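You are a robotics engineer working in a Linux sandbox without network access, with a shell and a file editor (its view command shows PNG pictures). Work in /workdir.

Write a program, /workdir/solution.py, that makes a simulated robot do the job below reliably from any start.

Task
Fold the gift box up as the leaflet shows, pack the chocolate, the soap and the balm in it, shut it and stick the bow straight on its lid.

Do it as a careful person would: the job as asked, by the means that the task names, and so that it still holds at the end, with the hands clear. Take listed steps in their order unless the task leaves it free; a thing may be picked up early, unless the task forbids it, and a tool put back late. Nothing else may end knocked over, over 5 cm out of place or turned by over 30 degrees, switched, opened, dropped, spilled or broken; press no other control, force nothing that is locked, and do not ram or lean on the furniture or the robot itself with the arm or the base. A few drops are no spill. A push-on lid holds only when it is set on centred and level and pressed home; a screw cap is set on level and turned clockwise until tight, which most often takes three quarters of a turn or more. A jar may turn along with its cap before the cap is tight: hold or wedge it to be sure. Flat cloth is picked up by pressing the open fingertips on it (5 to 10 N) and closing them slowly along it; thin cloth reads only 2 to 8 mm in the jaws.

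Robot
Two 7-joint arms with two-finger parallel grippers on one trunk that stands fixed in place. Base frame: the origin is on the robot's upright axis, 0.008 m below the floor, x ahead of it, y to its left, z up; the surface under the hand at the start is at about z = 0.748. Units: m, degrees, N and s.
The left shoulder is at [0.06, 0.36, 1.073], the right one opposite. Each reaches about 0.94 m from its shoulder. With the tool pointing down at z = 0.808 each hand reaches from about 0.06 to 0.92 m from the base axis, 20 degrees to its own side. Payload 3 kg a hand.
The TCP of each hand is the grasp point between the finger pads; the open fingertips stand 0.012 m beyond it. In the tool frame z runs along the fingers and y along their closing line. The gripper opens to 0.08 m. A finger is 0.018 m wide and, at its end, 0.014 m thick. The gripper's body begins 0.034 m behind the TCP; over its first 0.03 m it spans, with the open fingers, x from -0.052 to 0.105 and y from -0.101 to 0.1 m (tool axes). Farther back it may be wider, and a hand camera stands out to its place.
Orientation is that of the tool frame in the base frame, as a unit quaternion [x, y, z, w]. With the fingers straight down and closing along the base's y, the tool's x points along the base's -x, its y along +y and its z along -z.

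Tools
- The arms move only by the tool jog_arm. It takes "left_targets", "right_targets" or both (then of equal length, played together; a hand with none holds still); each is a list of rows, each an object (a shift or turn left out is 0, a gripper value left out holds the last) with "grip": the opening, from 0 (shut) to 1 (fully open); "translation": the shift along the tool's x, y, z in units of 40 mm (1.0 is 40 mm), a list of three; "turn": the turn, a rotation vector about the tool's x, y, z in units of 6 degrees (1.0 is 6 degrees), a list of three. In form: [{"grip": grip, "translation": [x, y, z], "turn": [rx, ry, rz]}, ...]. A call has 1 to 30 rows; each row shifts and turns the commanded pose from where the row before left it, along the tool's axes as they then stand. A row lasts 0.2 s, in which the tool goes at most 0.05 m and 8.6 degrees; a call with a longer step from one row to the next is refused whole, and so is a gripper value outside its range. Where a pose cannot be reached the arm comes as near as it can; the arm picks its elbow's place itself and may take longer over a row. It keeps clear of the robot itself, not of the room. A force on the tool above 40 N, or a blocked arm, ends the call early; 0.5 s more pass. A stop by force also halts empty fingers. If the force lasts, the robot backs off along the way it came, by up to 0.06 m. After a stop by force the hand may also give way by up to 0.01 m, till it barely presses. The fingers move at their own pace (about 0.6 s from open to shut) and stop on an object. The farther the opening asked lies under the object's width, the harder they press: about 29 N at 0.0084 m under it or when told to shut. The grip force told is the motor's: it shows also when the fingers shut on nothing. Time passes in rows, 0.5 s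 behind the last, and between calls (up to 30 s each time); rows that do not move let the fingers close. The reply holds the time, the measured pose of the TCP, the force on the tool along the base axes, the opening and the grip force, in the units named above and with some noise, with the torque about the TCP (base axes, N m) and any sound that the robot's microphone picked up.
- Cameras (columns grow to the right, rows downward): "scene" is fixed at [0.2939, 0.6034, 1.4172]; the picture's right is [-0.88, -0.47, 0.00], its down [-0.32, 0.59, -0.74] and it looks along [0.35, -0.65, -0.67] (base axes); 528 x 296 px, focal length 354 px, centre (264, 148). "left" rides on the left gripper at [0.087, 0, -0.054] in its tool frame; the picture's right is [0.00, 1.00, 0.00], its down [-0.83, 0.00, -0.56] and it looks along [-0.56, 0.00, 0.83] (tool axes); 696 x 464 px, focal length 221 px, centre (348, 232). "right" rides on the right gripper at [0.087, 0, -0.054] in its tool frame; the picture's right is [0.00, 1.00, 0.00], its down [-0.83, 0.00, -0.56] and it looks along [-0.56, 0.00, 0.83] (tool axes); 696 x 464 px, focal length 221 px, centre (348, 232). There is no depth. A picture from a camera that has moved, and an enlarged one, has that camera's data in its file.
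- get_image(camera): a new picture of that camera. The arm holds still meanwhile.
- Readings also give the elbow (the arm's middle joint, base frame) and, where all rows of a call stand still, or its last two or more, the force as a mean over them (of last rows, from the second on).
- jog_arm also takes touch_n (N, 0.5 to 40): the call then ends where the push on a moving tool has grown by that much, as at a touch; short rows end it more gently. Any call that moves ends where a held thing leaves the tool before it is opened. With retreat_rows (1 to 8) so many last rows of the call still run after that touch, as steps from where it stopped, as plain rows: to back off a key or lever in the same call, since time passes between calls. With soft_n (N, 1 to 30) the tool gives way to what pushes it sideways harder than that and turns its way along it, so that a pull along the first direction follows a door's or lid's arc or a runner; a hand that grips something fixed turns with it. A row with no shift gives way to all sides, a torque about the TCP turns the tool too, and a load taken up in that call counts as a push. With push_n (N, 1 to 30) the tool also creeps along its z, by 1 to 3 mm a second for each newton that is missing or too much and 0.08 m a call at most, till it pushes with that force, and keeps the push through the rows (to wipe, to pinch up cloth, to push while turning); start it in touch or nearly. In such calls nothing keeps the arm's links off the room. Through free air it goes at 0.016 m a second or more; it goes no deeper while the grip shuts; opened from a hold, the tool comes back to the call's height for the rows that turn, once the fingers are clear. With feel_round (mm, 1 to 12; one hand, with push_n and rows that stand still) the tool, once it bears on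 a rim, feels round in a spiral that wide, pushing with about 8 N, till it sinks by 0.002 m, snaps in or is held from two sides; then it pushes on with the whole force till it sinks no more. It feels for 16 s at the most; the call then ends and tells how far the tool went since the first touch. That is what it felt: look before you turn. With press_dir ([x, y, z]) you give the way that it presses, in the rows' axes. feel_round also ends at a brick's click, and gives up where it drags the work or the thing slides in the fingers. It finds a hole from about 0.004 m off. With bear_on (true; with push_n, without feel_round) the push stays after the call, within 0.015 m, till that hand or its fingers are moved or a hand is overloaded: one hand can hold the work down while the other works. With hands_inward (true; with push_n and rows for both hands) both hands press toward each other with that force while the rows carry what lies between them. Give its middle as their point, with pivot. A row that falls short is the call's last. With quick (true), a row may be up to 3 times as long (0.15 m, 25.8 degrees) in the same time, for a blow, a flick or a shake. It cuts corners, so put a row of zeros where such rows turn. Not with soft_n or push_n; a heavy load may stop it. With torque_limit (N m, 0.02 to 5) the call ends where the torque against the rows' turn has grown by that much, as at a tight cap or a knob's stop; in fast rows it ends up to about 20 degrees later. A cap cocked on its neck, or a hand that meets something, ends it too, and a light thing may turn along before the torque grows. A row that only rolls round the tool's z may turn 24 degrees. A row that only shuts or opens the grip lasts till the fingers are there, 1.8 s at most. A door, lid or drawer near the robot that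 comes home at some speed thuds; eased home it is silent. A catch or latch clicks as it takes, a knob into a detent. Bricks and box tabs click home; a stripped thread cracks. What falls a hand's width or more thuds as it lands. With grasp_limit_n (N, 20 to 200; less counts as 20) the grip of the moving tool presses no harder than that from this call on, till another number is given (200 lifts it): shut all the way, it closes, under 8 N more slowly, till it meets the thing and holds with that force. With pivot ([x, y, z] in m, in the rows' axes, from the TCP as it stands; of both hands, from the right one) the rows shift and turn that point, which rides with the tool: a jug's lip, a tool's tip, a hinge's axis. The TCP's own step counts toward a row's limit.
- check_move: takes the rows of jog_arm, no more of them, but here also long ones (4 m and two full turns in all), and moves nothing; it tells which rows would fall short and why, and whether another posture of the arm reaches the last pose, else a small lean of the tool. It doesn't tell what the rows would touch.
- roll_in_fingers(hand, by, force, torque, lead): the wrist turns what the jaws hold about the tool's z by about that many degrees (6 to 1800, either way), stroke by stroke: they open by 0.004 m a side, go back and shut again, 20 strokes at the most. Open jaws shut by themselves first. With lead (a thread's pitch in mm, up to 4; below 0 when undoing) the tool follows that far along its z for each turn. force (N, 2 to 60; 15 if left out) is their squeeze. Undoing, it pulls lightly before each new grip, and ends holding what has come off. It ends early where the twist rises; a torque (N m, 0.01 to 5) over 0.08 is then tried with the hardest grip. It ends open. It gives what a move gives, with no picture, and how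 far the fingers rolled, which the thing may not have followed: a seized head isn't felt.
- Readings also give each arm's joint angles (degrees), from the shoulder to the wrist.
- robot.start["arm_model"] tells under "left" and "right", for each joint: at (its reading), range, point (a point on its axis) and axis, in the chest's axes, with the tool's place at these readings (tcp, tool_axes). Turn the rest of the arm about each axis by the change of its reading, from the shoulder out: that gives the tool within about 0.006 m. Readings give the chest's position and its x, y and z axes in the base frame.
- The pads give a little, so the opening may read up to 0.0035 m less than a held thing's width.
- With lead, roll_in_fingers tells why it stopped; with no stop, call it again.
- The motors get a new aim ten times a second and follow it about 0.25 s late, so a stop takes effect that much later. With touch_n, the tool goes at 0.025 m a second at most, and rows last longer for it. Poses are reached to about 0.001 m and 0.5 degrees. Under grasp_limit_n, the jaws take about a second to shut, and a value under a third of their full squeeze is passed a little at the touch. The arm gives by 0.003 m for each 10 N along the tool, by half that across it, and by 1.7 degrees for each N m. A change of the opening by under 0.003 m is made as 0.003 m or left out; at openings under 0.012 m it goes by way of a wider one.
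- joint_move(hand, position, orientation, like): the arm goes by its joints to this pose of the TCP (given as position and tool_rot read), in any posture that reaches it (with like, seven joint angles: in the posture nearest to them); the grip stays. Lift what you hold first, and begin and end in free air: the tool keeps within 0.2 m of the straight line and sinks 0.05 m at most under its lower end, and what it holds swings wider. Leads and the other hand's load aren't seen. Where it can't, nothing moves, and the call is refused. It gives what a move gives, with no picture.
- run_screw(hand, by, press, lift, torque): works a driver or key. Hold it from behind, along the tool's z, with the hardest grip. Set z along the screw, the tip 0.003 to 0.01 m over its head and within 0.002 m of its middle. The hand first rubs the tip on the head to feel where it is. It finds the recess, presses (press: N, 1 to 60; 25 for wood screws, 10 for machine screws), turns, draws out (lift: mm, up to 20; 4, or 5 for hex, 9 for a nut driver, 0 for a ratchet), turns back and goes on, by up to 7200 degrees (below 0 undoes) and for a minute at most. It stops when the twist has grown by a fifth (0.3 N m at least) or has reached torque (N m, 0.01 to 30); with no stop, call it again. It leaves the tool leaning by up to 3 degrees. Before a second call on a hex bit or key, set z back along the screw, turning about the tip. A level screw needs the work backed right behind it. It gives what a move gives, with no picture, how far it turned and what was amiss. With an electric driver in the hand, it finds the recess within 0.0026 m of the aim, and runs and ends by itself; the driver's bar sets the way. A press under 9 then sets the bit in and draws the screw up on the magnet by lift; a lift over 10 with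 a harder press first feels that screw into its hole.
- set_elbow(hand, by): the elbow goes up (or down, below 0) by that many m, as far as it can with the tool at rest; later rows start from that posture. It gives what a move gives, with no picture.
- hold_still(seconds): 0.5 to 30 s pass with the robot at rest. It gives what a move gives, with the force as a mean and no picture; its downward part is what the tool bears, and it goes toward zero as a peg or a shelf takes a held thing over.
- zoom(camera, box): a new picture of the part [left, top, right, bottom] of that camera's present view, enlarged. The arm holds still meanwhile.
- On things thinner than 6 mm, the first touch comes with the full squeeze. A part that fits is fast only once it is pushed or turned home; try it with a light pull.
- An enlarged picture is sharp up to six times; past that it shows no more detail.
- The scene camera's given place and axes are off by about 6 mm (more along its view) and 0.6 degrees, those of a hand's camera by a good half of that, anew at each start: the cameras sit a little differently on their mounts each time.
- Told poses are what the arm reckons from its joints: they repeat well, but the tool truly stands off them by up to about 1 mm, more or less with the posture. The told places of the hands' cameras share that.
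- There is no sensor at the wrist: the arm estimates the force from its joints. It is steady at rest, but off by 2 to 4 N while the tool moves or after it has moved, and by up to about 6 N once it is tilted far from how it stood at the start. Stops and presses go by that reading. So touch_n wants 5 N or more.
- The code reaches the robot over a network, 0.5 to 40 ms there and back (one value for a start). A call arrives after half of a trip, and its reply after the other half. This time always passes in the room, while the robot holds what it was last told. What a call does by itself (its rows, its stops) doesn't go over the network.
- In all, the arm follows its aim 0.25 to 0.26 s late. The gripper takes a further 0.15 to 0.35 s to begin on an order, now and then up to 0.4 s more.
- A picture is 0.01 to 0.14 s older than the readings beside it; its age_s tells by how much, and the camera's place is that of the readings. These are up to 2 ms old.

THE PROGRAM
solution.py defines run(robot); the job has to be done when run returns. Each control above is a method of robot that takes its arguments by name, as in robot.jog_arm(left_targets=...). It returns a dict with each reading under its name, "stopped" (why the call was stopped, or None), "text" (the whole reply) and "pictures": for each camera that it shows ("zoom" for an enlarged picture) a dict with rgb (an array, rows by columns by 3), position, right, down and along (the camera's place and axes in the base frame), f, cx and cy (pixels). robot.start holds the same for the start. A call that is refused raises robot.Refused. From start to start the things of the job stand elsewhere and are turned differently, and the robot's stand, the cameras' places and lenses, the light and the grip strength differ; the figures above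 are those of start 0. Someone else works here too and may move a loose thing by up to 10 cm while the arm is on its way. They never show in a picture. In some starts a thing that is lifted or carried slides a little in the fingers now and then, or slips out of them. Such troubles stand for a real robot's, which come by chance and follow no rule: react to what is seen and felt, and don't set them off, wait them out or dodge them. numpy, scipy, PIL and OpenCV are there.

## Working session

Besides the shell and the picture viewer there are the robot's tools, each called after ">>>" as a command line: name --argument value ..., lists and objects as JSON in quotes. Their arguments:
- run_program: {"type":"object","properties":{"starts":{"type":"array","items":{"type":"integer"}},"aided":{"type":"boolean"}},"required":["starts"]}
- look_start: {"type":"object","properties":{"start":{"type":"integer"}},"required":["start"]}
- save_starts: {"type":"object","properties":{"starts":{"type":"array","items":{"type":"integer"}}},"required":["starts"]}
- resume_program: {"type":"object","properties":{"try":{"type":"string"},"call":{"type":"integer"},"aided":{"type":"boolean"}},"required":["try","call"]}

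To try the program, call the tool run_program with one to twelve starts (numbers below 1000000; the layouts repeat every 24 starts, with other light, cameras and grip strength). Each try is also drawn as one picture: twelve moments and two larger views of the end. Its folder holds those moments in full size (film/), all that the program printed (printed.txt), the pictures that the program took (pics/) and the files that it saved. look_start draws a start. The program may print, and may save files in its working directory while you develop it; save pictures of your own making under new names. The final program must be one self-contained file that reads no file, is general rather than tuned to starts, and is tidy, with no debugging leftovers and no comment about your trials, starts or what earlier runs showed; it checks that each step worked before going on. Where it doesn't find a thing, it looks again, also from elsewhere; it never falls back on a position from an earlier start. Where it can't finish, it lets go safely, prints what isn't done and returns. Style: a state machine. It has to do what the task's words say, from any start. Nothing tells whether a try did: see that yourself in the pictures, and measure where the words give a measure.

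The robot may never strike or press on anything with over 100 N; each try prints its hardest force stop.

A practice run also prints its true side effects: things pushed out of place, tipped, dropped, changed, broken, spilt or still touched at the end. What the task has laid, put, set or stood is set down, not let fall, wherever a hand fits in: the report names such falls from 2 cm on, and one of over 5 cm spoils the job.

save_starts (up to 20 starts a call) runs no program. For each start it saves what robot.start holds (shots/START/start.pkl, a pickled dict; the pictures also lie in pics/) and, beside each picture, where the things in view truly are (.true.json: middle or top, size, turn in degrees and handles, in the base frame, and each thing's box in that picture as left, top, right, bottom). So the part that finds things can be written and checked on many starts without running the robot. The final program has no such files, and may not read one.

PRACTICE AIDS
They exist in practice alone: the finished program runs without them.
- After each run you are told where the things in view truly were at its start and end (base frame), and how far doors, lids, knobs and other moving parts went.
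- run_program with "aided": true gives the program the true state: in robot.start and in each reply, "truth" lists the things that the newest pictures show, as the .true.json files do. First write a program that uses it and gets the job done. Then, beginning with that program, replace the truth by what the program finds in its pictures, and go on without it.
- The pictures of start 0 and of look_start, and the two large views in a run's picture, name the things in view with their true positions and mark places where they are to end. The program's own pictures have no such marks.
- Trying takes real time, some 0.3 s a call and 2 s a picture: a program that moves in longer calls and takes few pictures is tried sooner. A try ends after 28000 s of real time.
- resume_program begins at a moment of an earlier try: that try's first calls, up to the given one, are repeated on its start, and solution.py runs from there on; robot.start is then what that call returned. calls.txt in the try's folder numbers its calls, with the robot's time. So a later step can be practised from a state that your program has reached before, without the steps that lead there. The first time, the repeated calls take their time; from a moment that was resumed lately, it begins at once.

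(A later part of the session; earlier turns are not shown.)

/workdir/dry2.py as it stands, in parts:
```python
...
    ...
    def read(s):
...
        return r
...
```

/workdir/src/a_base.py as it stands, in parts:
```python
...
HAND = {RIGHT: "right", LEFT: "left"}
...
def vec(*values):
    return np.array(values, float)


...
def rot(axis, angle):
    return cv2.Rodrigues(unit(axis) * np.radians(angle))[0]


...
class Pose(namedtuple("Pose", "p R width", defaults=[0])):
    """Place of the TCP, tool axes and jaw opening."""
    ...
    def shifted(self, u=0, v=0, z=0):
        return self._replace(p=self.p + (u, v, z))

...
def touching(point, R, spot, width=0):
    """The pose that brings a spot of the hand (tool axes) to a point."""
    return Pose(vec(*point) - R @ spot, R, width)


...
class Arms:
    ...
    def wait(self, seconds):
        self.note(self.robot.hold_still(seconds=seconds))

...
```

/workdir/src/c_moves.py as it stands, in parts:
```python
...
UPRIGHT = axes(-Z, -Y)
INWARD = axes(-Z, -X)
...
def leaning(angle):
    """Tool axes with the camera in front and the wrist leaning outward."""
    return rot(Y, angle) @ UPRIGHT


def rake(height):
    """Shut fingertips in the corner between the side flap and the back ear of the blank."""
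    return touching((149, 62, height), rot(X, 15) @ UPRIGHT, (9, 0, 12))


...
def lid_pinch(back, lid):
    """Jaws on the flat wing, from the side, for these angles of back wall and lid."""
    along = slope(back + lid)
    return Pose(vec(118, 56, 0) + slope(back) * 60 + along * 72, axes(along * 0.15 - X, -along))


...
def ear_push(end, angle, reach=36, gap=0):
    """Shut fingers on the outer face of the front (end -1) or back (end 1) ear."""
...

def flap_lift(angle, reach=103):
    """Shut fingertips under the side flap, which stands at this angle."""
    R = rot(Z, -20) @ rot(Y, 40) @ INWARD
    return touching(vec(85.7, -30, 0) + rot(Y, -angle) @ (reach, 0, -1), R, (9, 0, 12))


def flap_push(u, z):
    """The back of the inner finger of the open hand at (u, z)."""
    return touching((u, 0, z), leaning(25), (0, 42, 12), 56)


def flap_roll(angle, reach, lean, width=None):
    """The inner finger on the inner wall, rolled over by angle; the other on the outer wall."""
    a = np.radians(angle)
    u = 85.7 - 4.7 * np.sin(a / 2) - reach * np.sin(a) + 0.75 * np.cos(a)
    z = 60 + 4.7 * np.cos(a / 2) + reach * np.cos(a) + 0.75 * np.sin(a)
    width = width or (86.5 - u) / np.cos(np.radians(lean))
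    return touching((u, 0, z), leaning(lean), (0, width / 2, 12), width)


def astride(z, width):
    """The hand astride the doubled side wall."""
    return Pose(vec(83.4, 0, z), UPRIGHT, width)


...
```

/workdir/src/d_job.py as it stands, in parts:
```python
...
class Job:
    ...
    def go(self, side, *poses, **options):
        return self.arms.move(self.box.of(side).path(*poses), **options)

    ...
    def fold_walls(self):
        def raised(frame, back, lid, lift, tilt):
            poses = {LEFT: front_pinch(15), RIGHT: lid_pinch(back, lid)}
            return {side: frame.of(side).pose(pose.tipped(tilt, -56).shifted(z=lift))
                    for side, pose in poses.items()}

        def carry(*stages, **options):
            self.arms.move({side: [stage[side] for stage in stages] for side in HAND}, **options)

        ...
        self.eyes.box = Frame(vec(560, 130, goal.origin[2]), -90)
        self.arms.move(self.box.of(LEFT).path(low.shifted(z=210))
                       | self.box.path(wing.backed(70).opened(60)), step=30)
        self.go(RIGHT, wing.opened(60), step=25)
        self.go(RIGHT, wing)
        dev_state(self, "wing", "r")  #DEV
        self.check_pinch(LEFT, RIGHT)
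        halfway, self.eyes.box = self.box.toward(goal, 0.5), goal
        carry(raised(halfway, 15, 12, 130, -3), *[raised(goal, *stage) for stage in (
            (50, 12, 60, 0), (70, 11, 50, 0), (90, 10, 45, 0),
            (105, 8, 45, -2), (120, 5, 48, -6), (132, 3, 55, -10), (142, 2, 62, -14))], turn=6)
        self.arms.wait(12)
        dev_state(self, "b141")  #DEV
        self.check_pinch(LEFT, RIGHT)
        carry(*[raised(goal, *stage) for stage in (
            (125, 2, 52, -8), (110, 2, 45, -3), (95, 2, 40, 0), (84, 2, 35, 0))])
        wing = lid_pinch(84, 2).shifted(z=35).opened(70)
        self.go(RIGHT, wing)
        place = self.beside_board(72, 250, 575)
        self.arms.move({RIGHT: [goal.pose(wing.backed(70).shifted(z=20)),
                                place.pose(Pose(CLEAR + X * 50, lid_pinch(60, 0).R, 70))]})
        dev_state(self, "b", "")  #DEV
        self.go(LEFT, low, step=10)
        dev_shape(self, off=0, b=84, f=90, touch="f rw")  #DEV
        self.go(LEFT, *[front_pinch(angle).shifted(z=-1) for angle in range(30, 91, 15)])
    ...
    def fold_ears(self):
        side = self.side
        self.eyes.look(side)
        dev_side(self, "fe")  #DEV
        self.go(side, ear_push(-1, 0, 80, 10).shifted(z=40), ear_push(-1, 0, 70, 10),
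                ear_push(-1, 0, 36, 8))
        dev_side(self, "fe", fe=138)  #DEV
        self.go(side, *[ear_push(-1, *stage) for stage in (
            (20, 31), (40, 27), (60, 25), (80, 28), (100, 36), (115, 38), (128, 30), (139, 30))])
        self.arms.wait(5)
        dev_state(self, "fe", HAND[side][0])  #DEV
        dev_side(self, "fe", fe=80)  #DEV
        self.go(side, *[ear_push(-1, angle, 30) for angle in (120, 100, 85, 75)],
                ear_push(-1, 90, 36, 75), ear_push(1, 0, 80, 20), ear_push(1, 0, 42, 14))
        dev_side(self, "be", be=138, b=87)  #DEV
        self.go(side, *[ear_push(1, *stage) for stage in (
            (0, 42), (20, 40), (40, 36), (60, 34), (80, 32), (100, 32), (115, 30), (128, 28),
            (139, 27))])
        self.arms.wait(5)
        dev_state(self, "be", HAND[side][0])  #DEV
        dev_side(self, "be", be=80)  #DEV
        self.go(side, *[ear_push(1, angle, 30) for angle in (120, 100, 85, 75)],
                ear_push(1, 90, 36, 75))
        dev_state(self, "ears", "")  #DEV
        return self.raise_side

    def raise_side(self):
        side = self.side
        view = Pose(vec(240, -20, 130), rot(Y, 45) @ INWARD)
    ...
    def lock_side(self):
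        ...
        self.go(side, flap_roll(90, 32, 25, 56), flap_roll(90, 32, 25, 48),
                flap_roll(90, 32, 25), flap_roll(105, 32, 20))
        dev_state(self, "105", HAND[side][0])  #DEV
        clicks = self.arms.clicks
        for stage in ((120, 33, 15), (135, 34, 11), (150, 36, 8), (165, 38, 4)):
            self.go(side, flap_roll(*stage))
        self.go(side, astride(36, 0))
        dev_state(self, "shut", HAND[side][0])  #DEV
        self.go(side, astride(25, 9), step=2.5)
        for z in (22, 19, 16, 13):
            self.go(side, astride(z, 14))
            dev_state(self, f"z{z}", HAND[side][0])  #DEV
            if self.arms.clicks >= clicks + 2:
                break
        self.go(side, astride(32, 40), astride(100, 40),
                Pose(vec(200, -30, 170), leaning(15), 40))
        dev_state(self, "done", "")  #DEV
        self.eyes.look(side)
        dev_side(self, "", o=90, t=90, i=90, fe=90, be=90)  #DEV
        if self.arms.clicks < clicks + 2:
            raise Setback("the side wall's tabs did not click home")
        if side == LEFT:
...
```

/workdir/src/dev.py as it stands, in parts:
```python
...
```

```bash
cd /workdir && cat src/b_aided.py src/dev.py build.py geo.py
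```

```text
EDGE={0: (0.434, 0.0), 1: (0.452, 5.0), 2: (0.426, 2.5), 3: (0.452, -2.5), 4: (0.456, 7.0), 5: (0.48, -4.5), 6: (0.484, -2.25), 7: (0.476, -4.25), 8: (0.452, -2.5), 9: (0.43, -1.0), 10: (0.486, -6.0), 11: (0.462, 1.0), 12: (0.474, -2.75), 13: (0.49, -4.5), 14: (0.462, -1.5), 15: (0.484, -3.0), 16: (0.486, 0.75), 17: (0.454, -0.75), 18: (0.492, -3.25), 19: (0.47, -2.25), 20: (0.498, -2.5), 21: (0.466, 3.5), 22: (0.47, 6.0), 23: (0.426, 1.25)}
LAY= {0: [0.557, 0.116, 0.749], 1: [0.582, 0.228, 0.731], 2: [0.564, 0.259, 0.732], 3: [0.592, 0.191, 0.742], 4: [0.582, 0.233, 0.744], 5: [0.632, 0.195, 0.735], 6: [0.598, 0.089, 0.746], 7: [0.611, 0.29, 0.739], 8: [0.588, 0.176, 0.743], 9: [0.591, 0.204, 0.732], 10: [0.603, 0.24, 0.749], 11: [0.606, 0.251, 0.739], 12: [0.595, 0.128, 0.749], 13: [0.629, 0.231, 0.743], 14: [0.595, 0.267, 0.743], 15: [0.627, 0.254, 0.738], 16: [0.619, 0.119, 0.748], 17: [0.584, 0.095, 0.746], 18: [0.65, 0.252, 0.75], 19: [0.6, 0.074, 0.739], 20: [0.624, 0.213, 0.741], 21: [0.58, 0.16, 0.74], 22: [0.625, 0.227, 0.738], 23: [0.594, 0.216, 0.732]}
class Eyes:
    def __init__(s, robot, arms):
        s.robot, s.arms = robot, arms; dev_truth(robot.start)
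        s.box = true_frame(); o = s.box.origin; s.z = o[2]
        k = min(LAY, key=lambda k: np.linalg.norm(vec(*LAY[k]) * 1000 - o))
        s.edge = Frame(vec(EDGE[k][0] * 1000, o[1], o[2]), EDGE[k][1] - 90)
        s.board = true_frame('chocolate').moved(-43.5, 69.5).point([(a * 85, b * 140, -8) for a in (-1, 1) for b in (-1, 1)])
    def shoot(s, sides, what):
        if DRY: return
        V = []
        for side in sides:
            r = s.robot.get_image(camera=HAND[side]); dev_truth(r); p = r['pictures'][HAND[side]]
            V.append({**p, 'side': side, 'rgb': cv2.imencode('.png', p['rgb'])[1], 'fresh': [t['name'] for t in r['truth']]})
        pickle.dump({'state': STATE[0], 'what': what, 'views': V, 'reading': {k: v for k, v in s.arms.reading.items() if k != 'pictures'}, 'truth': TRUTH, 'ang': ANG, 'guess': tuple(s.box)}, _LOOKS); _LOOKS.flush()
    def look(s, *sides):
        s.shoot(sides, 'box')
        if not DRY:
            t = true_frame(); log('  look', _f(s.box.local(t.origin)), f'{wrap(t.yaw - s.box.yaw):.0f}'); s.box = t; s.box.origin[2] = s.z
        g = lambda n: ANG.get(n, 0)
        s.folds = {'front': g('f'), 'lid': g('b') + g('lid'), 'tuck': g('tuck')}
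    def find_gift(s, name):
        s.shoot([RIGHT], name); t = true_frame(name); t.origin[2] = TRUTH[name]['foot_top_z'][0] * 1000
        return t




# ---- development only
import pickle
DRY = False
LOG = open('log.txt', 'w')
def log(*a): print(*a, file=LOG, flush=True)
SH = {'front wall': 'f', 'back wall': 'b', 'lid': 'lid', 'tuck flap': 'tuck'}
for _m in ('left', 'right'): SH.update({_m + ' outer wall': _m[0] + 'o', _m + ' wall top': _m[0] + 't', _m + ' inner wall': _m[0] + 'i', _m + ' front ear': _m[0] + 'fe', _m + ' back ear': _m[0] + 'be', _m + ' lid wing': _m[0] + 'w'})
TRUTH, ANG, _last, _ST, _LOOKS = {}, {}, {}, open('states.pk', 'wb'), open('looks.pk', 'wb')
def dev_truth(r):
    for t in r.get('truth') or []:
        TRUTH[t['name']] = t
        if 'now' in t: ANG[SH.get(t['name'][9:], t['name'])] = t['now']
def dev_reading(r):
    dev_truth(r)
    if not DRY: pickle.dump({k: v for k, v in r.items() if k != 'pictures'}, _ST); _ST.flush()
    for l in r['text'].split('\n'):
        if l.startswith(('heard', 'stopped')) and 'as was asked' not in l: log('   !', r['t'], l[:90])
def _f(v, d=0): return ','.join(f'{x + 0.0:.{d}f}' for x in np.round(v, d))
def true_frame(n='gift box'):
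    t = TRUTH[n]; return Frame(vec(*t['centre']) * 1000, t['yaw'])
def dev_state(job, tag, hands='lr'):
    a, B = job.arms, job.box; r = a.reading
    s = ' '.join(f'{n}={v:.0f}' for n, v in sorted(ANG.items()) if abs(v - _last.get(n, 0)) > 1.5 and not _last.update({n: v}))
    b = [t for t in r.get('truth') or [] if t['name'] == 'gift box']
    b = f"{_f(B.local(true_frame().origin))} y{wrap(b[0]['yaw'] - B.yaw):.0f}" + (f" t{b[0]['tilt']}" if b[0]['tilt'] else '') if b else '-'
    log(' ', tag, r['t'], s, '|', b, *[f"{HAND[h][0].upper()}[{_f(B.of(h).local(a.pose(h).p))}]F[{_f(a.force(h) @ rot(Z, B.yaw))}]w{a.width(h):.1f}" for h in (LEFT, RIGHT) if HAND[h][0] in hands])
def dev_thing(job, n):
    if n in TRUTH: log('   ', n, _f(job.box.local(true_frame(n).origin)), f'y{wrap(TRUTH[n]["yaw"] - job.box.yaw):.0f} t{TRUTH[n]["tilt"]}')
def dev_shape(job, **k): pass
def dev_side(job, touch, **k):
    m = HAND[job.side][0]
    dev_shape(job, touch='f b ' + ' '.join(m + t for t in touch.split()), **{n if n in ('b', 'off') else m + n: v for n, v in k.items()})
STATE = ['']
def dev_enter(job, state):
    STATE[0] = state.__name__; log(state.__name__, job.arms.reading['t'])
def dev_begin(job, state): return state
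"""build.py aided|dev|final [extra.py ...]"""
import sys,py_compile
mode=sys.argv[1]; rd=lambda n:open('/workdir/src/'+n).read()
src=rd('a_base.py')+rd('b_aided.py' if mode=='aided' else 'b_eyes.py')+rd('c_moves.py')+rd('d_job.py')
if mode=='final': src=''.join(l for l in src.splitlines(True) if not l.rstrip().endswith('#DEV'))
else: src+=rd('dev.py')+''.join(open(f).read() for f in sys.argv[2:])
open('/workdir/solution.py','w').write(src); py_compile.compile('/workdir/solution.py',doraise=True)
"""clearance checker, box frame, mm. panels(angles) ; hand(p,R,w) ; clear(...) ; draw(...)"""
import numpy as np, cv2
from scipy.spatial import ConvexHull
from lib import A,unit,rot,X,Y,Z,frame
EAR=[(0,2.3),(48.5,2.3),(52.5,6),(52.5,42.5),(27,56.5),(0,58.5)]
WING=[(0,3),(22,12),(37,27),(52.5,50),(52.5,87),(0,106)]
def panels(**k):
    g=lambda n:k.get(n,0)
    P={}
    def add(n,o,a,b,pts): P[n]=np.array([o+a*x+b*y for x,y in pts])
    rc=lambda w,h:[(-w,0),(w,0),(w,h),(-w,h)]
    add('base',A(0,-56,0),X,Y,rc(85.7,112))
    for n,s in(('f',-1),('b',1)):
        R=rot(X,s*g(n)); d=R@Y*s; nn=R@Z; o=A(0,56*s,0)
        add(n,o,X,d,rc(83.5,60))
        for m,t in(('l',-1),('r',1)):
            e=np.radians(g(m+n+'e')); add(m+n+'e',o+X*83.5*t,X*t*np.cos(e)+nn*np.sin(e),d,EAR)
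    o=o+d*60; R=rot(X,g('b')+g('lid')); d=R@Y; nn=R@Z
    add('lid',o,X,d,rc(77.5,110))
    for m,t in(('l',-1),('r',1)):
        e=np.radians(g(m+'w')); add(m+'w',o+X*77.5*t,X*t*np.cos(e)+nn*np.sin(e),d,WING)
    add('tuck',o+d*110,X,rot(X,g('b')+g('lid')+g('tuck'))@Y,[(-74,0),(74,0),(74,35),(68,49),(54,55),(-54,55),(-68,49),(-74,35)])
    for m,t in(('l',-1),('r',1)):
        o=A(85.7*t,0,0); a=0
        for n,L,w0,w1 in(('o',60,56,56),('t',4.7,55,55),('i',59.5,54,51)):
            a+=np.radians(g(m+n)); d=X*t*np.cos(a)+Z*np.sin(a)
            add(m+n,o,Y,d,[(-w0,0),(w0,0),(w1,L),(-w1,L)]); o=o+d*L
    if 'T' in k:
        R,c=k['T']; P={n:(q-c)@R.T+c for n,q in P.items()}
    return P
def fr(*L): return np.array([(x,y,z) for z,x0,x1,y0,y1 in L for x in(x0,x1) for y in(y0,y1)],float)
def hand(p,R,w=0):
    H={}
    for n,s in(('f+',1),('f-',-1)):
        a=s*w/2
        H[n+'t']=fr((12,-9,9,a,a+s*14),(-6,-9,9,a,a+s*15))
        H[n+'k']=fr((-6,-9,9,a+s,a+s*15),(-25,-10.5,10.5,a+s,a+s*25),(-37,-10.5,10.5,a+s,a+s*25))
    H['body']=fr((-35,-19,19,-100,100),(-60,-26,26,-102,102),(-100,-31,31,-102,102),(-125,-31,31,-98,98))
    H['block']=fr((-48,-52,-30,-20,20),(-85,-52,-30,-20,20))
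    H['cam']=fr((-48,72,106,-15,15),(-85,72,108,-15,15))
    H['brk']=fr((-62,25,72,-15,15),(-85,25,72,-15,15))
    H['wrist']=np.array([(46*np.cos(t),46*np.sin(t),z) for t in np.arange(12)*np.pi/6 for z in(-108,-260)])
    return {n:q@R.T+p for n,q in H.items()}
def samp(q,d=2.5):
    c=q.mean(0); out=[]
    for a,b in zip(q,np.roll(q,-1,0)):
        n=int(np.linalg.norm(b-a)/d)+1; e=a+(b-a)*(np.arange(n)/n)[:,None]
        out+=[c+(e-c)*s for s in np.linspace(1,0.05,12)]
    return np.vstack(out)
def hs(q):
    h=ConvexHull(q); E={tuple(sorted((s[i],s[i-1]))) for s in h.simplices for i in range(3)}
    return np.vstack([q[a]+(q[b]-q[a])*np.linspace(0,1,25)[:,None] for a,b in E])
def dist(q,pts):
    e=ConvexHull(q).equations
    return (pts@e[:,:3].T+e[:,3]).max(1).min()
def clear(H,P=None,H2=None,lim=8,edge=-1e9):
    out=[]
    S={n:samp(q) for n,q in (P or {}).items()}
    S.update({'o.'+n:hs(q) for n,q in (H2 or {}).items()})
    for n,q in H.items():
        s=hs(q); d=np.maximum(s[:,2]+0.75,edge-s[:,1]).min()
        if d<lim: out.append(f'{n}/table {d:.0f}')
        lo,hi=q.min(0)-lim,q.max(0)+lim
        for m,s in S.items():
            s=s[((s>lo)&(s<hi)).all(1)]
            if len(s):
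                d=dist(q,s)
                if d<lim: out.append(f'{n}/{m} {d:.0f}')
    return ', '.join(out)
def draw(scenes,out,views=((0,0),(90,0),(0,90)),S=300,sc=0.6,c=(0,0,70)):
    rows=[]
    for az,el in views:
        row=[]
        V=rot(Z,az)@rot(X,-el)
        for items in scenes:
            im=np.full((S,S,3),255,np.uint8)
            f=lambda q:np.int32(np.c_[S/2+sc*((q-c)@V[:,0]),S/2-sc*((q-c)@V[:,2])]*8)
            for D,col in zip(items,[(60,60,220),(200,80,0),(0,150,0)]):
                for n,q in D.items(): cv2.polylines(im,[cv2.convexHull(f(q))],True,col,1,cv2.LINE_AA,3)
            row.append(im)
        rows.append(np.hstack(row))
    cv2.imwrite(out,np.vstack(rows))
def mind(H,P,skip=(),H2=None):
    best=(99,'')
    for n,q in H.items():
        d=q[:,2].min()
        if d<best[0]: best=(d,n+'/table')
        for m,s in P.items():
            if m in skip and n[0]=='f': continue
            d=dist(q,s)
            if d<best[0]: best=(d,n+'/'+m)
    return round(float(best[0]),1),best[1]
def S(P,H=None): return {**{n:samp(q,5) for n,q in P.items()},**{'o.'+n:hs(q) for n,q in (H or {}).items()}}
```

```bash
cd /workdir && cat dry2.py && cat st2.py ut.py && ls runs | tail -20
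```

```text
"""dry2.py STARTS.. : kinematic run of the aided build; prints warnings merged over the starts"""
import sys,pickle,os,inspect,collections
os.environ['OMP_NUM_THREADS']=os.environ['OPENBLAS_NUM_THREADS']='1'
import numpy as np
from lib import *
import kin,dry,ut
rd=lambda n:open('/workdir/src/'+n).read()
HEAD=rd('a_base.py')+rd('b_aided.py')+rd('c_moves.py'); JOB=rd('d_job.py'); SRC=HEAD+JOB+rd('dev.py'); FIRST=HEAD.count('\n')
class D(dry.Dry):
    def where(s):
        f=sys._getframe(); out=None
        while f:
            if f.f_code.co_filename=='solution.py' and f.f_code.co_name!='run': out=(f.f_lineno-FIRST,f.f_code.co_name)
            f=f.f_back
        return out
    def report(s,note):
        if note: s.W[note.split()[0][0]+'.SHORT']=(-1000*float(note.split()[-1]) if note[-1].isdigit() else -1,0)
        for n,(d,i) in s.W.items(): s.warn.append((s.where(),n,d))
    def joint_move(s,hand,position,orientation,like=None):
        q0=s.q[hand]; c=(A(*position),Rot.from_quat(orientation).as_matrix()); q1,e=dry.near(hand,*c,like); s.W={}
        for f in np.linspace(0,1,9)[1:]:
            s.q[hand]=q0+(q1-q0)*f; s.c[hand]=kin.fk(hand,s.q[hand])[:2]; s.check([hand])
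        s.c[hand]=c; s.report('JM SHORT' if e>0.002 else ''); s.t+=3
        s.phases[hand].append({'at':s.where(),'like':tuple(like),'poses':[c],'q':[q1],'o':s.B and s.B.o}); return s.read()
    def check(s,hs,i=0):
        dry.Dry.check(s,hs,i)
        if sys._getframe(1).f_code.co_name=='jog_arm':
            for h in hs: s.phases[h][-1]['poses'].append(s.c[h]); s.phases[h][-1]['q'].append(s.q[h])
    def read(s):
        r=dry.Dry.read(s); r['text']='t: '+r['text'][3:]
        if sys._getframe(1).f_code.co_filename.endswith('dry.py'): r['text']+='\nheard: click'
        return r
def one(a):
    k,geom=a
    os.makedirs(f'/workdir/tmp/d{k}',exist_ok=True); os.chdir(f'/workdir/tmp/d{k}')
    G={}; exec(compile(SRC,'solution.py','exec'),G)
    R=D(*dry.start([str(k)])); R.warn=[]; R.geom=geom; R.start.update({n:kin.ST[n] for n in('chest position','arm_model')}); R.phases={h:[{'at':(0,'start'),'like':None,'poses':[R.c[h]],'q':[R.q[h]]}] for h in kin.M}
    class B: pass
    def shape(job,**kw):
        b=B(); b.o=job.box.origin/1000; b.R=rot(Z,job.box.yaw); R.note_(b,**kw); G['ANG'].update(kw)
    G.update(DRY=True,dev_shape=shape,dev_state=lambda *a:0,dev_thing=lambda *a:0,dev_reading=lambda r:0)
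    G['run'](R); return k,R.warn,R.t,R.phases
if __name__=='__main__':
    from multiprocessing import Pool
    geom='-g' in sys.argv; ks=[int(x) for x in sys.argv[1:] if x[0]!='-'] or range(24)
    res=Pool().map(one,[(k,geom) for k in ks]); W=collections.defaultdict(dict)
    for k,w,t,_ in res:
        for at,n,d in w: W[at,n][k]=min(d,W[at,n].get(k,99))
    L=collections.defaultdict(list)
    for (at,n),v in sorted(W.items()): k=min(v,key=v.get); L[at].append(f'{n}:{v[k]:.0f}'+(f'(s{k} x{len(v)})' if len(ks)>1 else ''))
    for at,l in L.items(): print(*at,*l)
    print('t',round(res[0][2])); pickle.dump({k:p for k,_,_,p in res},open('/workdir/tmp/phases.pkl','wb'))
import pickle,glob
def recs(run,what='states'):
    f=open(glob.glob(f'/workdir/runs/{run}/{what}.pk')[0],'rb'); L=[]
    while 1:
        try: L.append(pickle.load(f))
        except EOFError: return L
import json,numpy as np,cv2,glob,pickle
from PIL import Image
from lib import *
def load(f):
    d=json.load(open(f[:-4]+'.json'))
    for k in('position','right','down','along'): d[k]=np.array(d[k])
    d['rgb']=np.array(Image.open(f).convert('RGB')); return d
def rect(pic,o,ex,ey,xr,yr,res):
    xs=np.arange(xr[0],xr[1],res);ys=np.arange(yr[1],yr[0],-res)
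    P=o+xs[None,:,None]*ex+ys[:,None,None]*ey
    uv=(project(pic,P)-0.5).astype(np.float32)
    im=cv2.remap(pic['rgb'],uv[...,0],uv[...,1],cv2.INTER_LINEAR)
    h,w=pic['rgb'].shape[:2]
    ok=(uv[...,0]>0)&(uv[...,0]<w-1)&(uv[...,1]>0)&(uv[...,1]<h-1)
    return im,ok
def truth(s):
    T={}
    for c in ['scene','left','right']:
        for t in json.load(open(f'/workdir/shots/{s}/pics/000_{c}.true.json'))['things']: T[t['name']]=t
    return T
040_start19
041_start19
042_start19
043_start19
044_start19
045_start19
046_start19
047_start19
048_start19
049_start19
050_start19
051_start19
052_start19
053_start19
054_start19
055_start18
055_start19
055_start2
055_start7
056_start19
```

```bash
cd /workdir && cat runs/055_start7/log.txt; grep -n "def \|NIP" job.py | head -40
```

```text
survey 0.0
  look 0,0,0 0
  look 0,0,0 0
  look 0,0,0 0
slide 4.6
  down 8.3  | -1,0,0 y0 L[149,67,13]F[1,-2,7]w0.0 R[150,67,13]F[2,3,7]w0.0
  slid 11.0  | 0,5,0 y0 L[149,69,13]F[3,5,3]w0.0 R[150,68,13]F[5,2,4]w0.0
  look 1,5,0 0
fold_walls 13.5
  low 29.7 f=14 | -1,2,0 y0 L[-61,-102,13]F[1,-1,0]w2.0
  wing 36.2 f=-4 | 0,-2,190 y0 t19 R[118,174,128]F[0,1,-2]w2.0
  b141 55.0 b=141 f=16 lid=2 rbe=-4 | 1,0,48 y-1 t13 L[-62,-99,85]F[3,-2,-1]w2.0 R[118,-30,137]F[0,4,-3]w2.0
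  b 60.4 b=75 f=1 lid=1 rbe=-1 | 0,1,20 y0 t14
  f90 68.5 f=90 | -1,0,0 y0 L[-62,-56,50]F[-3,-2,3]w2.0
  f 72.6 f=49 | -1,1,0 y0
hold_front 72.6
  look -1,1,0 0
  pinch 85.8  | 0,1,0 y0 L[61,-87,36]F[0,0,-1]w2.0
fold_ears 87.5
  look 1,1,0 0
  fe 97.1 f=90 rfe=137 | 0,0,0 y0 R[81,-28,43]F[5,3,0]w0.0
  be 107.7 b=87 rbe=130 rfe=80 | -1,0,0 y0 R[83,28,42]F[2,0,-1]w0.0
  ears 109.4 rbe=74 | 0,0,0 y0
raise_side 109.4
  look 0,0,0 0
  scoop 114.9 b=74 ri=9 ro=18 rt=10 | -1,3,0 y1
  raised 121.3 b=71 rbe=89 rfe=85 ri=1 ro=88 rt=1 | -1,2,0 y0
  look -1,2,0 0
  back 127.9 b=82 rbe=77 | 1,-1,0 y0
lock_side 127.9
  105 135.0 b=77 rbe=97 rfe=90 ri=45 ro=90 rt=56 | 0,-1,0 y0 R[73,1,62]F[3,1,4]w38.0
  shut 141.1 rbe=90 ri=127 rt=50 | 0,-1,0 y1 R[84,1,40]F[6,0,9]w7.2
  z22 143.9 b=80 ri=120 rt=43 | 1,-1,0 y0 R[80,1,30]F[0,1,11]w18.0
  z19 144.6 ri=118 rt=47 | 1,-1,0 y0 R[80,1,29]F[2,-1,15]w17.6
  z16 145.3 rt=48 | 1,-1,0 y0 R[80,1,29]F[3,-3,20]w17.2
  z13 146.0 ri=116 | 1,-1,0 y0 R[80,1,29]F[5,-5,25]w16.8
  done 148.1 rfe=87 ri=68 rt=30 | 2,-2,0 y0
  look 2,-2,0 0
SETBACK the side wall's tabs did not click home
  look 0,0,0 0
  last 148.1  | 0,0,0 y0 L[61,-56,47]F[0,0,11]w2.0 R[198,-28,170]F[1,2,0]w40.0
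2:def ER(s): return rot(Z,-25)@rot(Y,58)@frame(-Z,x=-X) if s<0 else rot(Z,-5)@rot(Y,68)@frame(-Z,x=-X)@rot(Z,-6)
3:def NIP(s,u,v,w,h=36):
5:def EAR(s,al,e=36,gap=0):
8:def seen(a,z):
10:def held(a,h):
12:def slide(a):
25:def walls(a,B):
43:def mover(a,B,h): return lambda L,**k:a.go(**{h:[B.at(*q[:2],q[2] if len(q)>2 else 0) for q in L]},**k)
44:def wait(a,s): a.take(a.robot.hold_still(seconds=s))
45:def hold(a,B,f):
50:def side(a,B):
```

```bash
cd /workdir && sed -n 1,8p job.py; sed -n 50,80p job.py; for r in 030 033 037 038 039; do echo == $r; cat runs/${r}_*/log.txt | cut -c1-200 | tail -22; done
```

```text
#JOB
def ER(s): return rot(Z,-25)@rot(Y,58)@frame(-Z,x=-X) if s<0 else rot(Z,-5)@rot(Y,68)@frame(-Z,x=-X)@rot(Z,-6)
def NIP(s,u,v,w,h=36):
    R=ER(s); return A(u,v*s,h)-R@A(0,-s*w/2,12),R,w
def EAR(s,al,e=36,gap=0):
    R=ER(s); d=rot(Z,-al*s)@X; n=rot(Z,-al*s)@Y*s
    return A(83.5,56*s,37)+d*e+n*(1+gap+14*abs(n@R[:,1])+9*abs(n@R[:,0]))-R[:,2]*12,R
def seen(a,z):
def side(a,B):
    h=HAND[B.side]; o=HAND[-B.side]; go=mover(a,B,h); m=h[0]
    E=lambda touch='',**k:ex(B,touch='f b '+' '.join(m+t for t in touch.split()),**{n if n=='b' else m+n:v for n,v in k.items()})
    jm(a,h,B.at(*up(EAR(-1,0,110,10),150)),LIKE['ears']); E('fe')
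    go([up(EAR(-1,0,80,10),40),EAR(-1,0,70,10),EAR(-1,0,36,8)]); E('fe',fe=138)
    go([SWEEP(-1,al) for al in(20,40,60,80,100,115)]+[EAR(-1,al,30) for al in(128,139)]); wait(a,5); state(a,'fe',B,m,j=True); E('fe',fe=80)
    go([EAR(-1,al,30) for al in(120,100,85,75)]+[EAR(-1,90,36,75),EAR(1,0,80,20),EAR(1,0,42,14)]); E('be',b=92,be=25)
    go([EAR(1,al,e) for al,e in((0,42),(20,40),(40,36))]); E('be',be=100)
    go([EAR(1,al,e) for al,e in((60,34),(80,32),(100,32))]); E('be',be=138,b=87)
    go([EAR(1,al,e) for al,e in((115,30),(128,28),(139,27))]); wait(a,5); state(a,'be',B,m,j=True); E('be',be=80)
    go([EAR(1,al,30) for al in(120,100,85,75)]+[EAR(1,90,36,75)]); state(a,'off',B,''); ex(B,off=1)
    R=CHAIN(0)[1]; H=lambda t,z=-3:B.at(*up(HOLD(t),z),0); T=lambda u,z:B.at((u,-30,z),R,0,(9,0,12))
    a.go(**{o:[H(90,0)]+[B.at(*tipped(HOLD(90),18),0)]*2,h:[T(225,60),T(222,18),T(204,18)]}); state(a,'under',B,m)
    a.go(**{o:H(90),h:B.at(*CHAIN(20),0)},turn=4); state(a,'scoop',B,''); ex(B,off=0); E('i t o',o=45)
    go([CHAIN(t) for t in range(30,91,10)]); wait(a,2); state(a,'up',B,'')
    go([CHAIN(65),CHAIN(40),CHAIN(30,150)]); state(a,'rel',B,''); E('w i t o')
    if B.side>0:
        R=rot(Y,75)@frame(-Z,x=-X)
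        go([(A(215,40,130),R),(A(165,125,130),R),(A(120,125,130),R)]); go([(A(120,60,130),R)],step=0.02)
        go([(A(120,100,130),R)],step=0.01); go([(A(165,100,135),R)]); state(a,'back',B,'')
    go([(A(230,0,130),SR(25),56)]); E('fe be i t o',o=90,t=45,i=45)
    go([PUSH(205,60),PUSH(170,60)]+[PUSH(*p) for p in((145,82),(115,96),(85,98),(60,92),(45,80))])
    go([ROLL(*k) for k in((90,32,25,56),(90,32,25,48),(90,32,25),(105,32,20))]); state(a,'105',B,m)
    for k in((120,33,15),(135,34,11),(150,36,8),(165,38,4)): go([ROLL(*k)])
    go([(A(83.4,0,36),SR(0),0)]); state(a,'shut',B)
    go([(A(83.4,0,25),SR(0),9)]); state(a,'seat',B,m)
    for z in(22,19,16,13):
        go([(A(83.4,0,z),SR(0),14)]); state(a,f'z{z}',B,m,j=z==22)
        if 'click' in a.r['text']: break
    go([(A(83.4,0,32),SR(0),40),(A(83.4,0,100),SR(0),40),(A(200,-30,150),SR(15),40)]); state(a,'done',B,''); E(o=90,t=90,i=90,fe=90,be=90)
    go=mover(a,B,o); go([HOLD(90)]); go([(*HOLD(90),40)]); go([(*HOLD(90,140),40),(A(-200,-56,160),HOLD()[1],40)])
== 030
fe 77.2 b=67 f=90 rfe=136 | 0,0,0 y0 t0 L[-59.0,-56.0,43.4]F[-1,-2,1]w1.9 R[80.8,-28.1,43.8]F[2,-1,2]w0.0
ear1 80.1  | 0,0,0 y0 t0 R[133.3,94.2,41.9]F[-1,-1,-2]w0.0
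be 82.0 b=92 f=92 rbe=69 rfe=80 | -1,-4,0 y-1 t0 R[104.9,56.6,40.5]F[9,6,1]w30.7
be 83.2 b=84 f=90 rbe=115 | 0,0,0 y0 t0 R[87.7,49.6,39.2]F[1,-3,-1]w25.9
be 84.4 b=90 lid=-25 rbe=139 | -1,0,0 y0 t0 R[76.9,47.8,39.5]F[4,-1,-1]w20.2
be 85.6 rbe=142 | 0,0,0 y0 t0 R[77.1,49.1,39.5]F[3,-2,0]w18.4
off 94.0 b=68 rbe=84 | 0,0,0 y0 t0 R[151.3,46.4,39.4]F[-1,-2,-1]w24.3
== 033
b141 41.1 b=143 f=21 lid=-4 rbe=-6 ro=-2 | 0,4,45 y-1 t6 R[117.9,-47.5,119.6]F[0,2,1]w1.9J[-63,96,69,139,25,12,-190]
b 45.7 b=83 f=14 lid=-1 rbe=-1 ro=0 | -1,7,0 y0 t0 
f90 52.7 f=87 | -1,6,0 y0 t0 L[69.0,-53.0,54.7]F[-2,0,13]w1.8J[9,33,28,124,-32,30,-30]
f 56.0 b=79 f=48 | -1,17,0 y0 t0 
pinch 64.5 f=51 | 0,0,0 y0 t0 L[-60.3,-85.4,36.5]F[1,0,0]w1.9J[-50,57,60,144,-152,42,34]
hold 66.2 f=90 | 1,0,0 y0 t0 L[-59.2,-56.2,47.3]F[1,-3,11]w1.9J[-44,53,58,133,-67,30,-28]
[0.559 0.072 0.739] -92.0
fe 82.6 rfe=138 | 1,0,0 y0 t0 R[81.4,-28.3,44.3]F[2,-1,1]w0.0J[30,33,2,125,138,40,15]
be 87.7 b=92 rbe=91 rfe=80 | 0,0,0 y0 t0 R[101.8,47.0,43.5]F[1,-1,1]w32.3
be 95.7 rbe=130 | -2,0,0 y1 t0 R[83.2,46.6,42.8]F[8,2,1]w20.6J[23,44,-1,113,117,59,10]
off 97.8 b=83 rbe=76 | -1,0,0 y0 t0 
== 037
push 112.0 b=92 f=88 lid=4 rbe=88 rw=6 ro=43 | 0,0,0 y-0 t0 R[120.4,60.5,130.1]F[-1,-1,0]w0.0
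back 113.3 b=83 lid=1 rbe=80 rw=2 | 0,0,0 y-0 t0 
105 121.2 b=80 rbe=97 rfe=90 ri=32 ro=90 | 0,0,0 y-0 t0 R[73.0,1.5,61.2]F[4,-2,4]w37.8
120 122.4 rbe=93 ri=52 | 0,0,0 y-0 t0 R[73.4,0.8,53.8]F[1,-2,2]w35.0
135 123.6 ri=71 | 0,0,0 y0 t0 R[74.4,1.6,47.6]F[2,0,2]w28.6
150 125.2 ri=92 | -1,0,0 y0 t0 R[76.2,0.3,39.5]F[2,-2,2]w22.4
165 126.5 rbe=90 ri=104 | -1,0,0 y0 t0 R[79.5,1.3,35.0]F[1,-1,0]w14.6
shut 128.0 ri=114 | -1,0,0 y0 t0 L[-60.3,-57.2,46.5]F[-3,0,16]w1.9 R[83.1,0.3,35.0]F[-3,-2,-1]w6.4
z28 129.2 b=82 | 0,0,0 y-0 t0 R[82.8,1.3,29.2]F[-1,-2,4]w9.1
z25 129.9  | 0,0,0 y-0 t0 R[82.5,1.5,29.0]F[0,-3,11]w9.0
z22 130.6 ri=107 | 0,0,0 y-0 t0 R[82.1,1.7,28.5]F[0,-5,15]w9.0
wait 134.1 ri=104 | 0,-1,0 y-0 t0 R[82.0,1.8,28.1]F[0,-4,14]w9.0
wait 137.6  | 0,-1,0 y-0 t0 R[82.0,1.8,28.1]F[0,-4,14]w9.0
wait 141.1  | 0,-1,0 y-0 t0 R[82.0,1.8,28.1]F[0,-4,14]w9.0
shut 142.2  | 0,-1,0 y-0 t0 R[83.1,1.9,28.2]F[3,-5,16]w6.2
off 143.5  | 0,-1,0 y-0 t0 R[83.5,0.8,29.4]F[1,0,0]w40.3
== 038
z22 146.2 b=84 f=89 rbe=90 rfe=90 ri=91 ro=90 rt=88 | 0,-1,0 y-0 t0 R[82.8,1.4,27.3]F[1,-2,11]w20.3 heard: click, click
z19 148.4 b=87 | 0,-1,0 y-0 t0 R[81.8,1.5,27.1]F[2,-2,16]w20.3
z16 150.6  | 0,-1,0 y0 t0 R[81.7,1.5,27.1]F[3,-6,22]w20.3
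z13 152.8  | 0,-1,0 y0 t0 R[81.6,1.6,27.1]F[5,-8,29]w20.3
z11 155.0 rt=90 | 0,0,0 y0 t0 R[81.5,1.8,27.0]F[6,-10,34]w20.3
off 156.2  | 0,-1,0 y0 t0 R[83.5,0.0,31.9]F[2,-1,-1]w40.3
off 157.9  | 0,-1,0 y-0 t0 R[148.8,-30.6,130.5]F[-1,0,0]w80.0
off 161.4  | 0,-1,0 y-0 t0 
== 039
pinch 172.0 b=87 f=89 rbe=90 rfe=90 ri=90 ro=90 rt=89 | 0,0,0 y0 t0 R[-59.7,-56.7,46.7]F[1,-1,0]w1.8J[-22,57,56,120,-69,32,-9]
fe 186.6 lfe=136 | 0,0,0 y0 t0 L[80.4,-28.9,43.6]F[-1,1,-2]w0.0J[-9,31,22,134,113,41,12]
be 198.2 b=89 lbe=129 lfe=79 | -1,1,0 y0 t0 L[82.6,27.3,41.7]F[-1,0,0]w0.0J[-12,43,18,118,81,57,19]
off 200.1 lbe=75 | -1,1,0 y0 t0 
under 202.4  | 0,3,17 y0 t18 L[218.1,-35.7,21.3]F[0,0,2]w0.0
scoop 203.9 li=11 lo=15 lt=12 | -1,3,0 y-1 t0 
up 208.3 b=87 lfe=89 li=6 lo=85 | -1,2,0 y0 t0 
rel 210.0 li=1 lo=42 lt=6 | -1,2,0 y0 t0 
105 217.5 lbe=89 li=9 lo=89 lt=94 | 0,1,0 y0 t0 L[73.7,0.2,59.2]F[0,-3,2]w38.2
shut 223.5 li=108 lt=73 | 1,2,0 y0 t0 L[84.3,0.0,35.9]F[0,-4,6]w6.4 R[-58.5,-55.2,46.4]F[-2,1,6]w1.9
```

```bash
cd /workdir && ls runs/030_start19 && grep -n "100,50,20" -B12 -A10 runs/030_start19/*.py | cut -c1-260 | head -60
```

```text
calls.txt
film
film.png
log.txt
pics
printed.txt
solution.py
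137-    return c-R@A(0,w/2,12),R,w
138-EDGE={0: (0.434, 0.0), 1: (0.452, 5.0), 2: (0.426, 2.5), 3: (0.452, -2.5), 4: (0.456, 7.0), 5: (0.48, -4.5), 6: (0.484, -2.25), 7: (0.476, -4.25), 8: (0.452, -2.5), 9: (0.43, -1.0), 10: (0.486, -6.0), 11: (0.462, 1.0), 12: (0.474, -2.75), 13: (0.49, -4.5),
139-LAY= {0: [0.557, 0.116, 0.749], 1: [0.582, 0.228, 0.731], 2: [0.564, 0.259, 0.732], 3: [0.592, 0.191, 0.742], 4: [0.582, 0.233, 0.744], 5: [0.632, 0.195, 0.735], 6: [0.598, 0.089, 0.746], 7: [0.611, 0.29, 0.739], 8: [0.588, 0.176, 0.743], 9: [0.591, 0.204,
140-def NIP(s,u,v,w,h=34):
141-    """tip edge of the inner pad (the one nearer the box middle) at u, |v|"""
142-    R=rot(Z,-25 if s<0 else 0)@rot(Y,58 if s<0 else 66)@frame(-Z,x=-X)
143-    return A(u,v*s,h)-R@A(0,-s*w/2,12),R,w
144-def run(robot):
145-    a=Arms(robot); B=Box(A(0.559,0.067,0.739),-89)
146-    a.go(left=B.at(*up(HOLD(90,u=-59),-4),0))
147-    a.go(right=[B.at(*SWEEP(-1,al),0) for al in(20,40,60,80,100,115)]+[B.at(*EAR(-1,al,30),0) for al in(128,138)]); a.take(robot.hold_still(seconds=6)); state(a,'fe',B)
148-    a.go(right=[B.at(*EAR(-1,al,30),0) for al in(120,100,85,75)]+[B.at(*EAR(-1,90,36,75),0),B.at(*EAR(1,0,80,24),0),B.at(*EAR(1,0,38,22),0)]); state(a,'ear1',B,'r')
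149:    a.go(right=[B.at(*SWEEP(1,al),0) for al in(0,20,40)]+[B.at(*NIP(1,*k)) for k in((100,50,20),(93,42,28),(93,42,28),(88,36,32))]); state(a,'be',B,'r')
150-    for k in((76,36,26),(66,36,22),(66,39,19)):
151-        a.go(right=B.at(*NIP(1,*k))); state(a,'be',B,'r')
152-    a.take(robot.hold_still(seconds=6))
153-    a.go(right=[B.at(*NIP(1,*k)) for k in((72,36,22),(80,34,24),(86,34,24),(92,34,24),(98,34,24),(140,34,24))]); state(a,'off',B,'r')
154-    snap(a,B,(60,0,40),0.15)
```

```bash
cd /workdir && python3 - <<'E'
import re
p='src/c_moves.py'; s=open(p).read()
s=s.replace("touching((149, 62, height)","touching((154, 62, height)")
s=s.replace('''def flap_lift(''','''def ear_nip(u, v, width):
    """One fingertip on the folded back ear at (u, v), the other behind the back wall."""
    return touching((u, v, 34), rot(Y, 66) @ INWARD, (0, -width / 2, 12), width)


def flap_lift(''')
s=s.replace("touching((u, 0, z), leaning(25), (0, 42, 12), 56)","touching((u, -8, z), leaning(25), (0, 42, 12), 56)")
s=s.replace("touching((u, 0, z), leaning(lean)","touching((u, -8, z), leaning(lean)")
s=s.replace("Pose(vec(83.4, 0, z), UPRIGHT, width)","Pose(vec(83.4, -8, z), UPRIGHT, width)")
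open(p,'w').write(s)
p='src/d_job.py'; s=open(p).read()
s=s.replace('''        carry(raised(halfway, 15, 12, 130, -3), *[raised(goal, *stage) for stage in (
            (50, 12, 60, 0), (70, 11, 50, 0), (90, 10, 45, 0),
            (105, 8, 45, -2), (120, 5, 48, -6), (132, 3, 55, -10), (142, 2, 62, -14))], turn=6)
''','''        carry(raised(halfway, 15, 24, 130, -3), raised(goal, 50, 28, 60, 0), turn=6)
        self.arms.wait(4)
        dev_state(self, "lid", "")  #DEV
        carry(*[raised(goal, *stage) for stage in (
            (70, 20, 50, 0), (90, 12, 45, 0), (105, 8, 45, -2), (120, 6, 48, -6),
            (132, 4, 55, -10), (143, 3, 62, -14))], turn=6)
''')
s=s.replace('''(125, 2, 52, -8), (110, 2, 45, -3), (95, 2, 40, 0), (84, 2, 35, 0))])
        wing = lid_pinch(84, 2)''','''(125, 5, 52, -8), (110, 8, 45, -3), (95, 9, 40, 0), (84, 9, 35, 0))])
        wing = lid_pinch(84, 9)''')
s=s.replace('''ear_push(-1, 0, 80, 10).shifted(z=40), ear_push(-1, 0, 70, 10),
                ear_push(-1, 0, 36, 8))''','''ear_push(-1, 0, 50, 12).shifted(z=50), ear_push(-1, 0, 36, 10))''')
a=s.index('''        self.go(side, *[ear_push(-1, angle, 30) for angle in (120'''); b=s.index('''        dev_state(self, "ears", "")''')
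s=s[:a]+'''        self.go(side, *[ear_push(-1, angle, 30) for angle in (120, 100, 85, 75)],
                ear_push(-1, 90, 36, 60).shifted(z=15), ear_push(1, 30, 78, 0).shifted(z=20),
                ear_push(1, 0, 70, 20).shifted(z=20), ear_push(1, 0, 45, 16).shifted(z=12))
        dev_side(self, "be", be=138, b=87)  #DEV
        self.go(side, *[ear_push(1, *stage) for stage in (
            (0, 42), (20, 40), (40, 36), (60, 34), (80, 32), (100, 32))])
        self.go(side, ear_nip(100, 34, 0), ear_nip(102, 34, 36))
        dev_state(self, "open", HAND[side][0])  #DEV
        for stage in ((88, 35, 34), (76, 36, 26), (66, 36, 22), (66, 39, 19)):
            self.go(side, ear_nip(*stage))
            dev_state(self, "nip", HAND[side][0])  #DEV
        self.arms.wait(7)
        dev_state(self, "be", HAND[side][0])  #DEV
        dev_side(self, "be", be=80)  #DEV
        self.go(side, *[ear_nip(u, 35, 24) for u in (68, 74, 80, 86, 92, 98, 125)])
'''+s[b:]
s=s.replace('''        self.go(side, astride(25, 9), step=2.5)
        for z in (22, 19, 16, 13):
            self.go(side, astride(z, 14))
''','''        self.go(side, astride(25, 9), step=2.5)
        dev_state(self, "seat", HAND[side][0])  #DEV
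        for z in (22, 22, 19, 16):
            self.go(side, astride(z, 20))
            self.arms.wait(1)
''')
open(p,'w').write(s)
E
python3 dry2.py -g 2 7 18 19 2>&1 | cut -c1-220
```

```text
63 turn_blank l.f+t/table:-4(s18 x1) l.f-t/table:-4(s18 x1)
64 turn_blank l.f+t/table:-3(s18 x1) l.f-t/table:-3(s18 x1)
80 slide l.f+t/table:-4(s18 x4) l.f-t/table:-4(s18 x4) r.f+t/table:-4(s2 x4) r.f-t/table:-4(s2 x4)
84 slide l.f+t/table:-3(s18 x4) l.f-t/table:-3(s18 x4) r.f+t/table:-3(s2 x4) r.f-t/table:-3(s2 x4)
105 fold_walls l.f-t/table:-29(s18 x4) lJ5:6(s7 x1)
106 fold_walls l.f-t/table:-5(s2 x4) lJ5:6(s7 x1)
110 fold_walls lJ5:8(s7 x1)
113 fold_walls r.body/table:30(s18 x3)
115 fold_walls r.body/table:27(s18 x3)
116 fold_walls r.body/table:27(s18 x3)
120 fold_walls r.body/table:30(s2 x3)
123 fold_walls rJ2:6(s7 x2) rJ7:1(s7 x2)
129 fold_walls rJ2:7(s7 x1) rJ7:7(s7 x1)
137 fold_walls l.f-t/table:-5(s18 x4) lJ5:7(s7 x1)
139 fold_walls l.f-t/table:-1(s7 x4)
186 fold_ears l.block/table:10(s7 x4) r.block/table:10(s2 x4)
188 fold_ears l.block/table:11(s7 x4) l.cam/lw:-4(s2 x4) r.block/table:11(s2 x4) r.cam/rw:-4(s19 x4)
191 fold_ears l.block/table:11(s7 x4) l.body/lw:2(s7 x4) l.brk/lw:-3(s7 x4) l.cam/lid:1(s2 x4) l.cam/lw:-4(s2 x4) r.block/table:11(s2 x4) r.body/rw:2(s18 x4) r.brk/rw:-3(s2 x4) r.cam/lid:1(s19 x4) r.cam/rw:-4(s19 x4)
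196 fold_ears l.block/table:11(s7 x4) l.body/lw:3(s19 x4) l.brk/lw:-1(s2 x4) l.cam/lid:2(s19 x4) l.cam/lw:1(s2 x4) r.block/table:11(s2 x4) r.body/rw:3(s18 x4) r.brk/rw:-1(s19 x4) r.cam/lid:2(s18 x4) r.cam/rw:1(s19 x4)
207 raise_side r.block/table:25(s2 x4)
210 raise_side r.block/table:28(s2 x4)
240 lock_side l.body/o.block:4(s7 x4) r.body/o.block:4(s2 x4)
241 lock_side l.body/o.block:4(s7 x4) r.body/o.block:4(s2 x4)
243 lock_side l.body/lfe:3(s2 x4) l.body/li:-3(s2 x4) l.body/lo:-0(s2 x4) l.body/lt:-3(s2 x4) l.body/o.block:4(s7 x4) r.body/o.block:4(s2 x4) r.body/rfe:3(s7 x4) r.body/ri:-3(s7 x4) r.body/ro:-0(s7 x4) r.body/rt:-3(s7 x4
246 lock_side l.body/lfe:2(s7 x4) l.body/li:-6(s2 x4) l.body/lo:-3(s2 x4) l.body/lt:-6(s2 x4) l.body/o.block:4(s7 x4) r.body/o.block:4(s2 x4) r.body/rfe:2(s7 x4) r.body/ri:-6(s7 x4) r.body/ro:-3(s7 x4) r.body/rt:-6(s7 x4
251 lock_side l.body/li:4(s2 x4) l.body/lt:4(s2 x4) l.body/o.block:4(s7 x4) r.body/o.block:4(s2 x4) r.body/ri:4(s7 x4) r.body/rt:4(s7 x4)
298 fold_tuck l.body/tuck:4(s7 x4)
335 pack r.body/b:-2(s2 x1) r.body/lid:-8(s7 x2) r.body/rbe:-2(s2 x2) r.body/rfe:2(s2 x1) r.body/ri:-3(s2 x2) r.body/ro:-3(s2 x2) r.body/rt:-3(s2 x2) r.body/rw:-27(s7 x2) r.body/tuck:-3(s7 x1) r.f+/rw:-8(s7 x1)
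338 pack r.body/rw:2(s18 x1)
340 pack r.block/lid:3(s2 x4) r.body/li:4(s19 x4) r.body/lo:4(s19 x4) r.body/lt:4(s19 x4) r.body/ri:3(s19 x4) r.body/ro:3(s19 x4) r.body/rt:3(s19 x4)
343 pack r.block/lid:3(s2 x4) r.body/li:4(s19 x4) r.body/lo:4(s19 x4) r.body/lt:4(s19 x4) r.body/ri:3(s19 x4) r.body/ro:3(s19 x4) r.body/rt:3(s19 x4)
359 fold_wings rJ2:8(s2 x1)
360 fold_wings lJ2:7(s19 x3) rJ2:6(s2 x2)
361 fold_wings lJ2:7(s19 x3) rJ2:6(s2 x2)
419 shut l.f+/lbe:-0(s19 x4)
447 stick_bow r.body/b:3(s18 x1) r.body/rbe:1(s18 x1) r.body/ri:2(s18 x1) r.body/ro:-1(s18 x1) r.body/rt:-1(s18 x1) r.body/rw:5(s18 x1)
t 410
```

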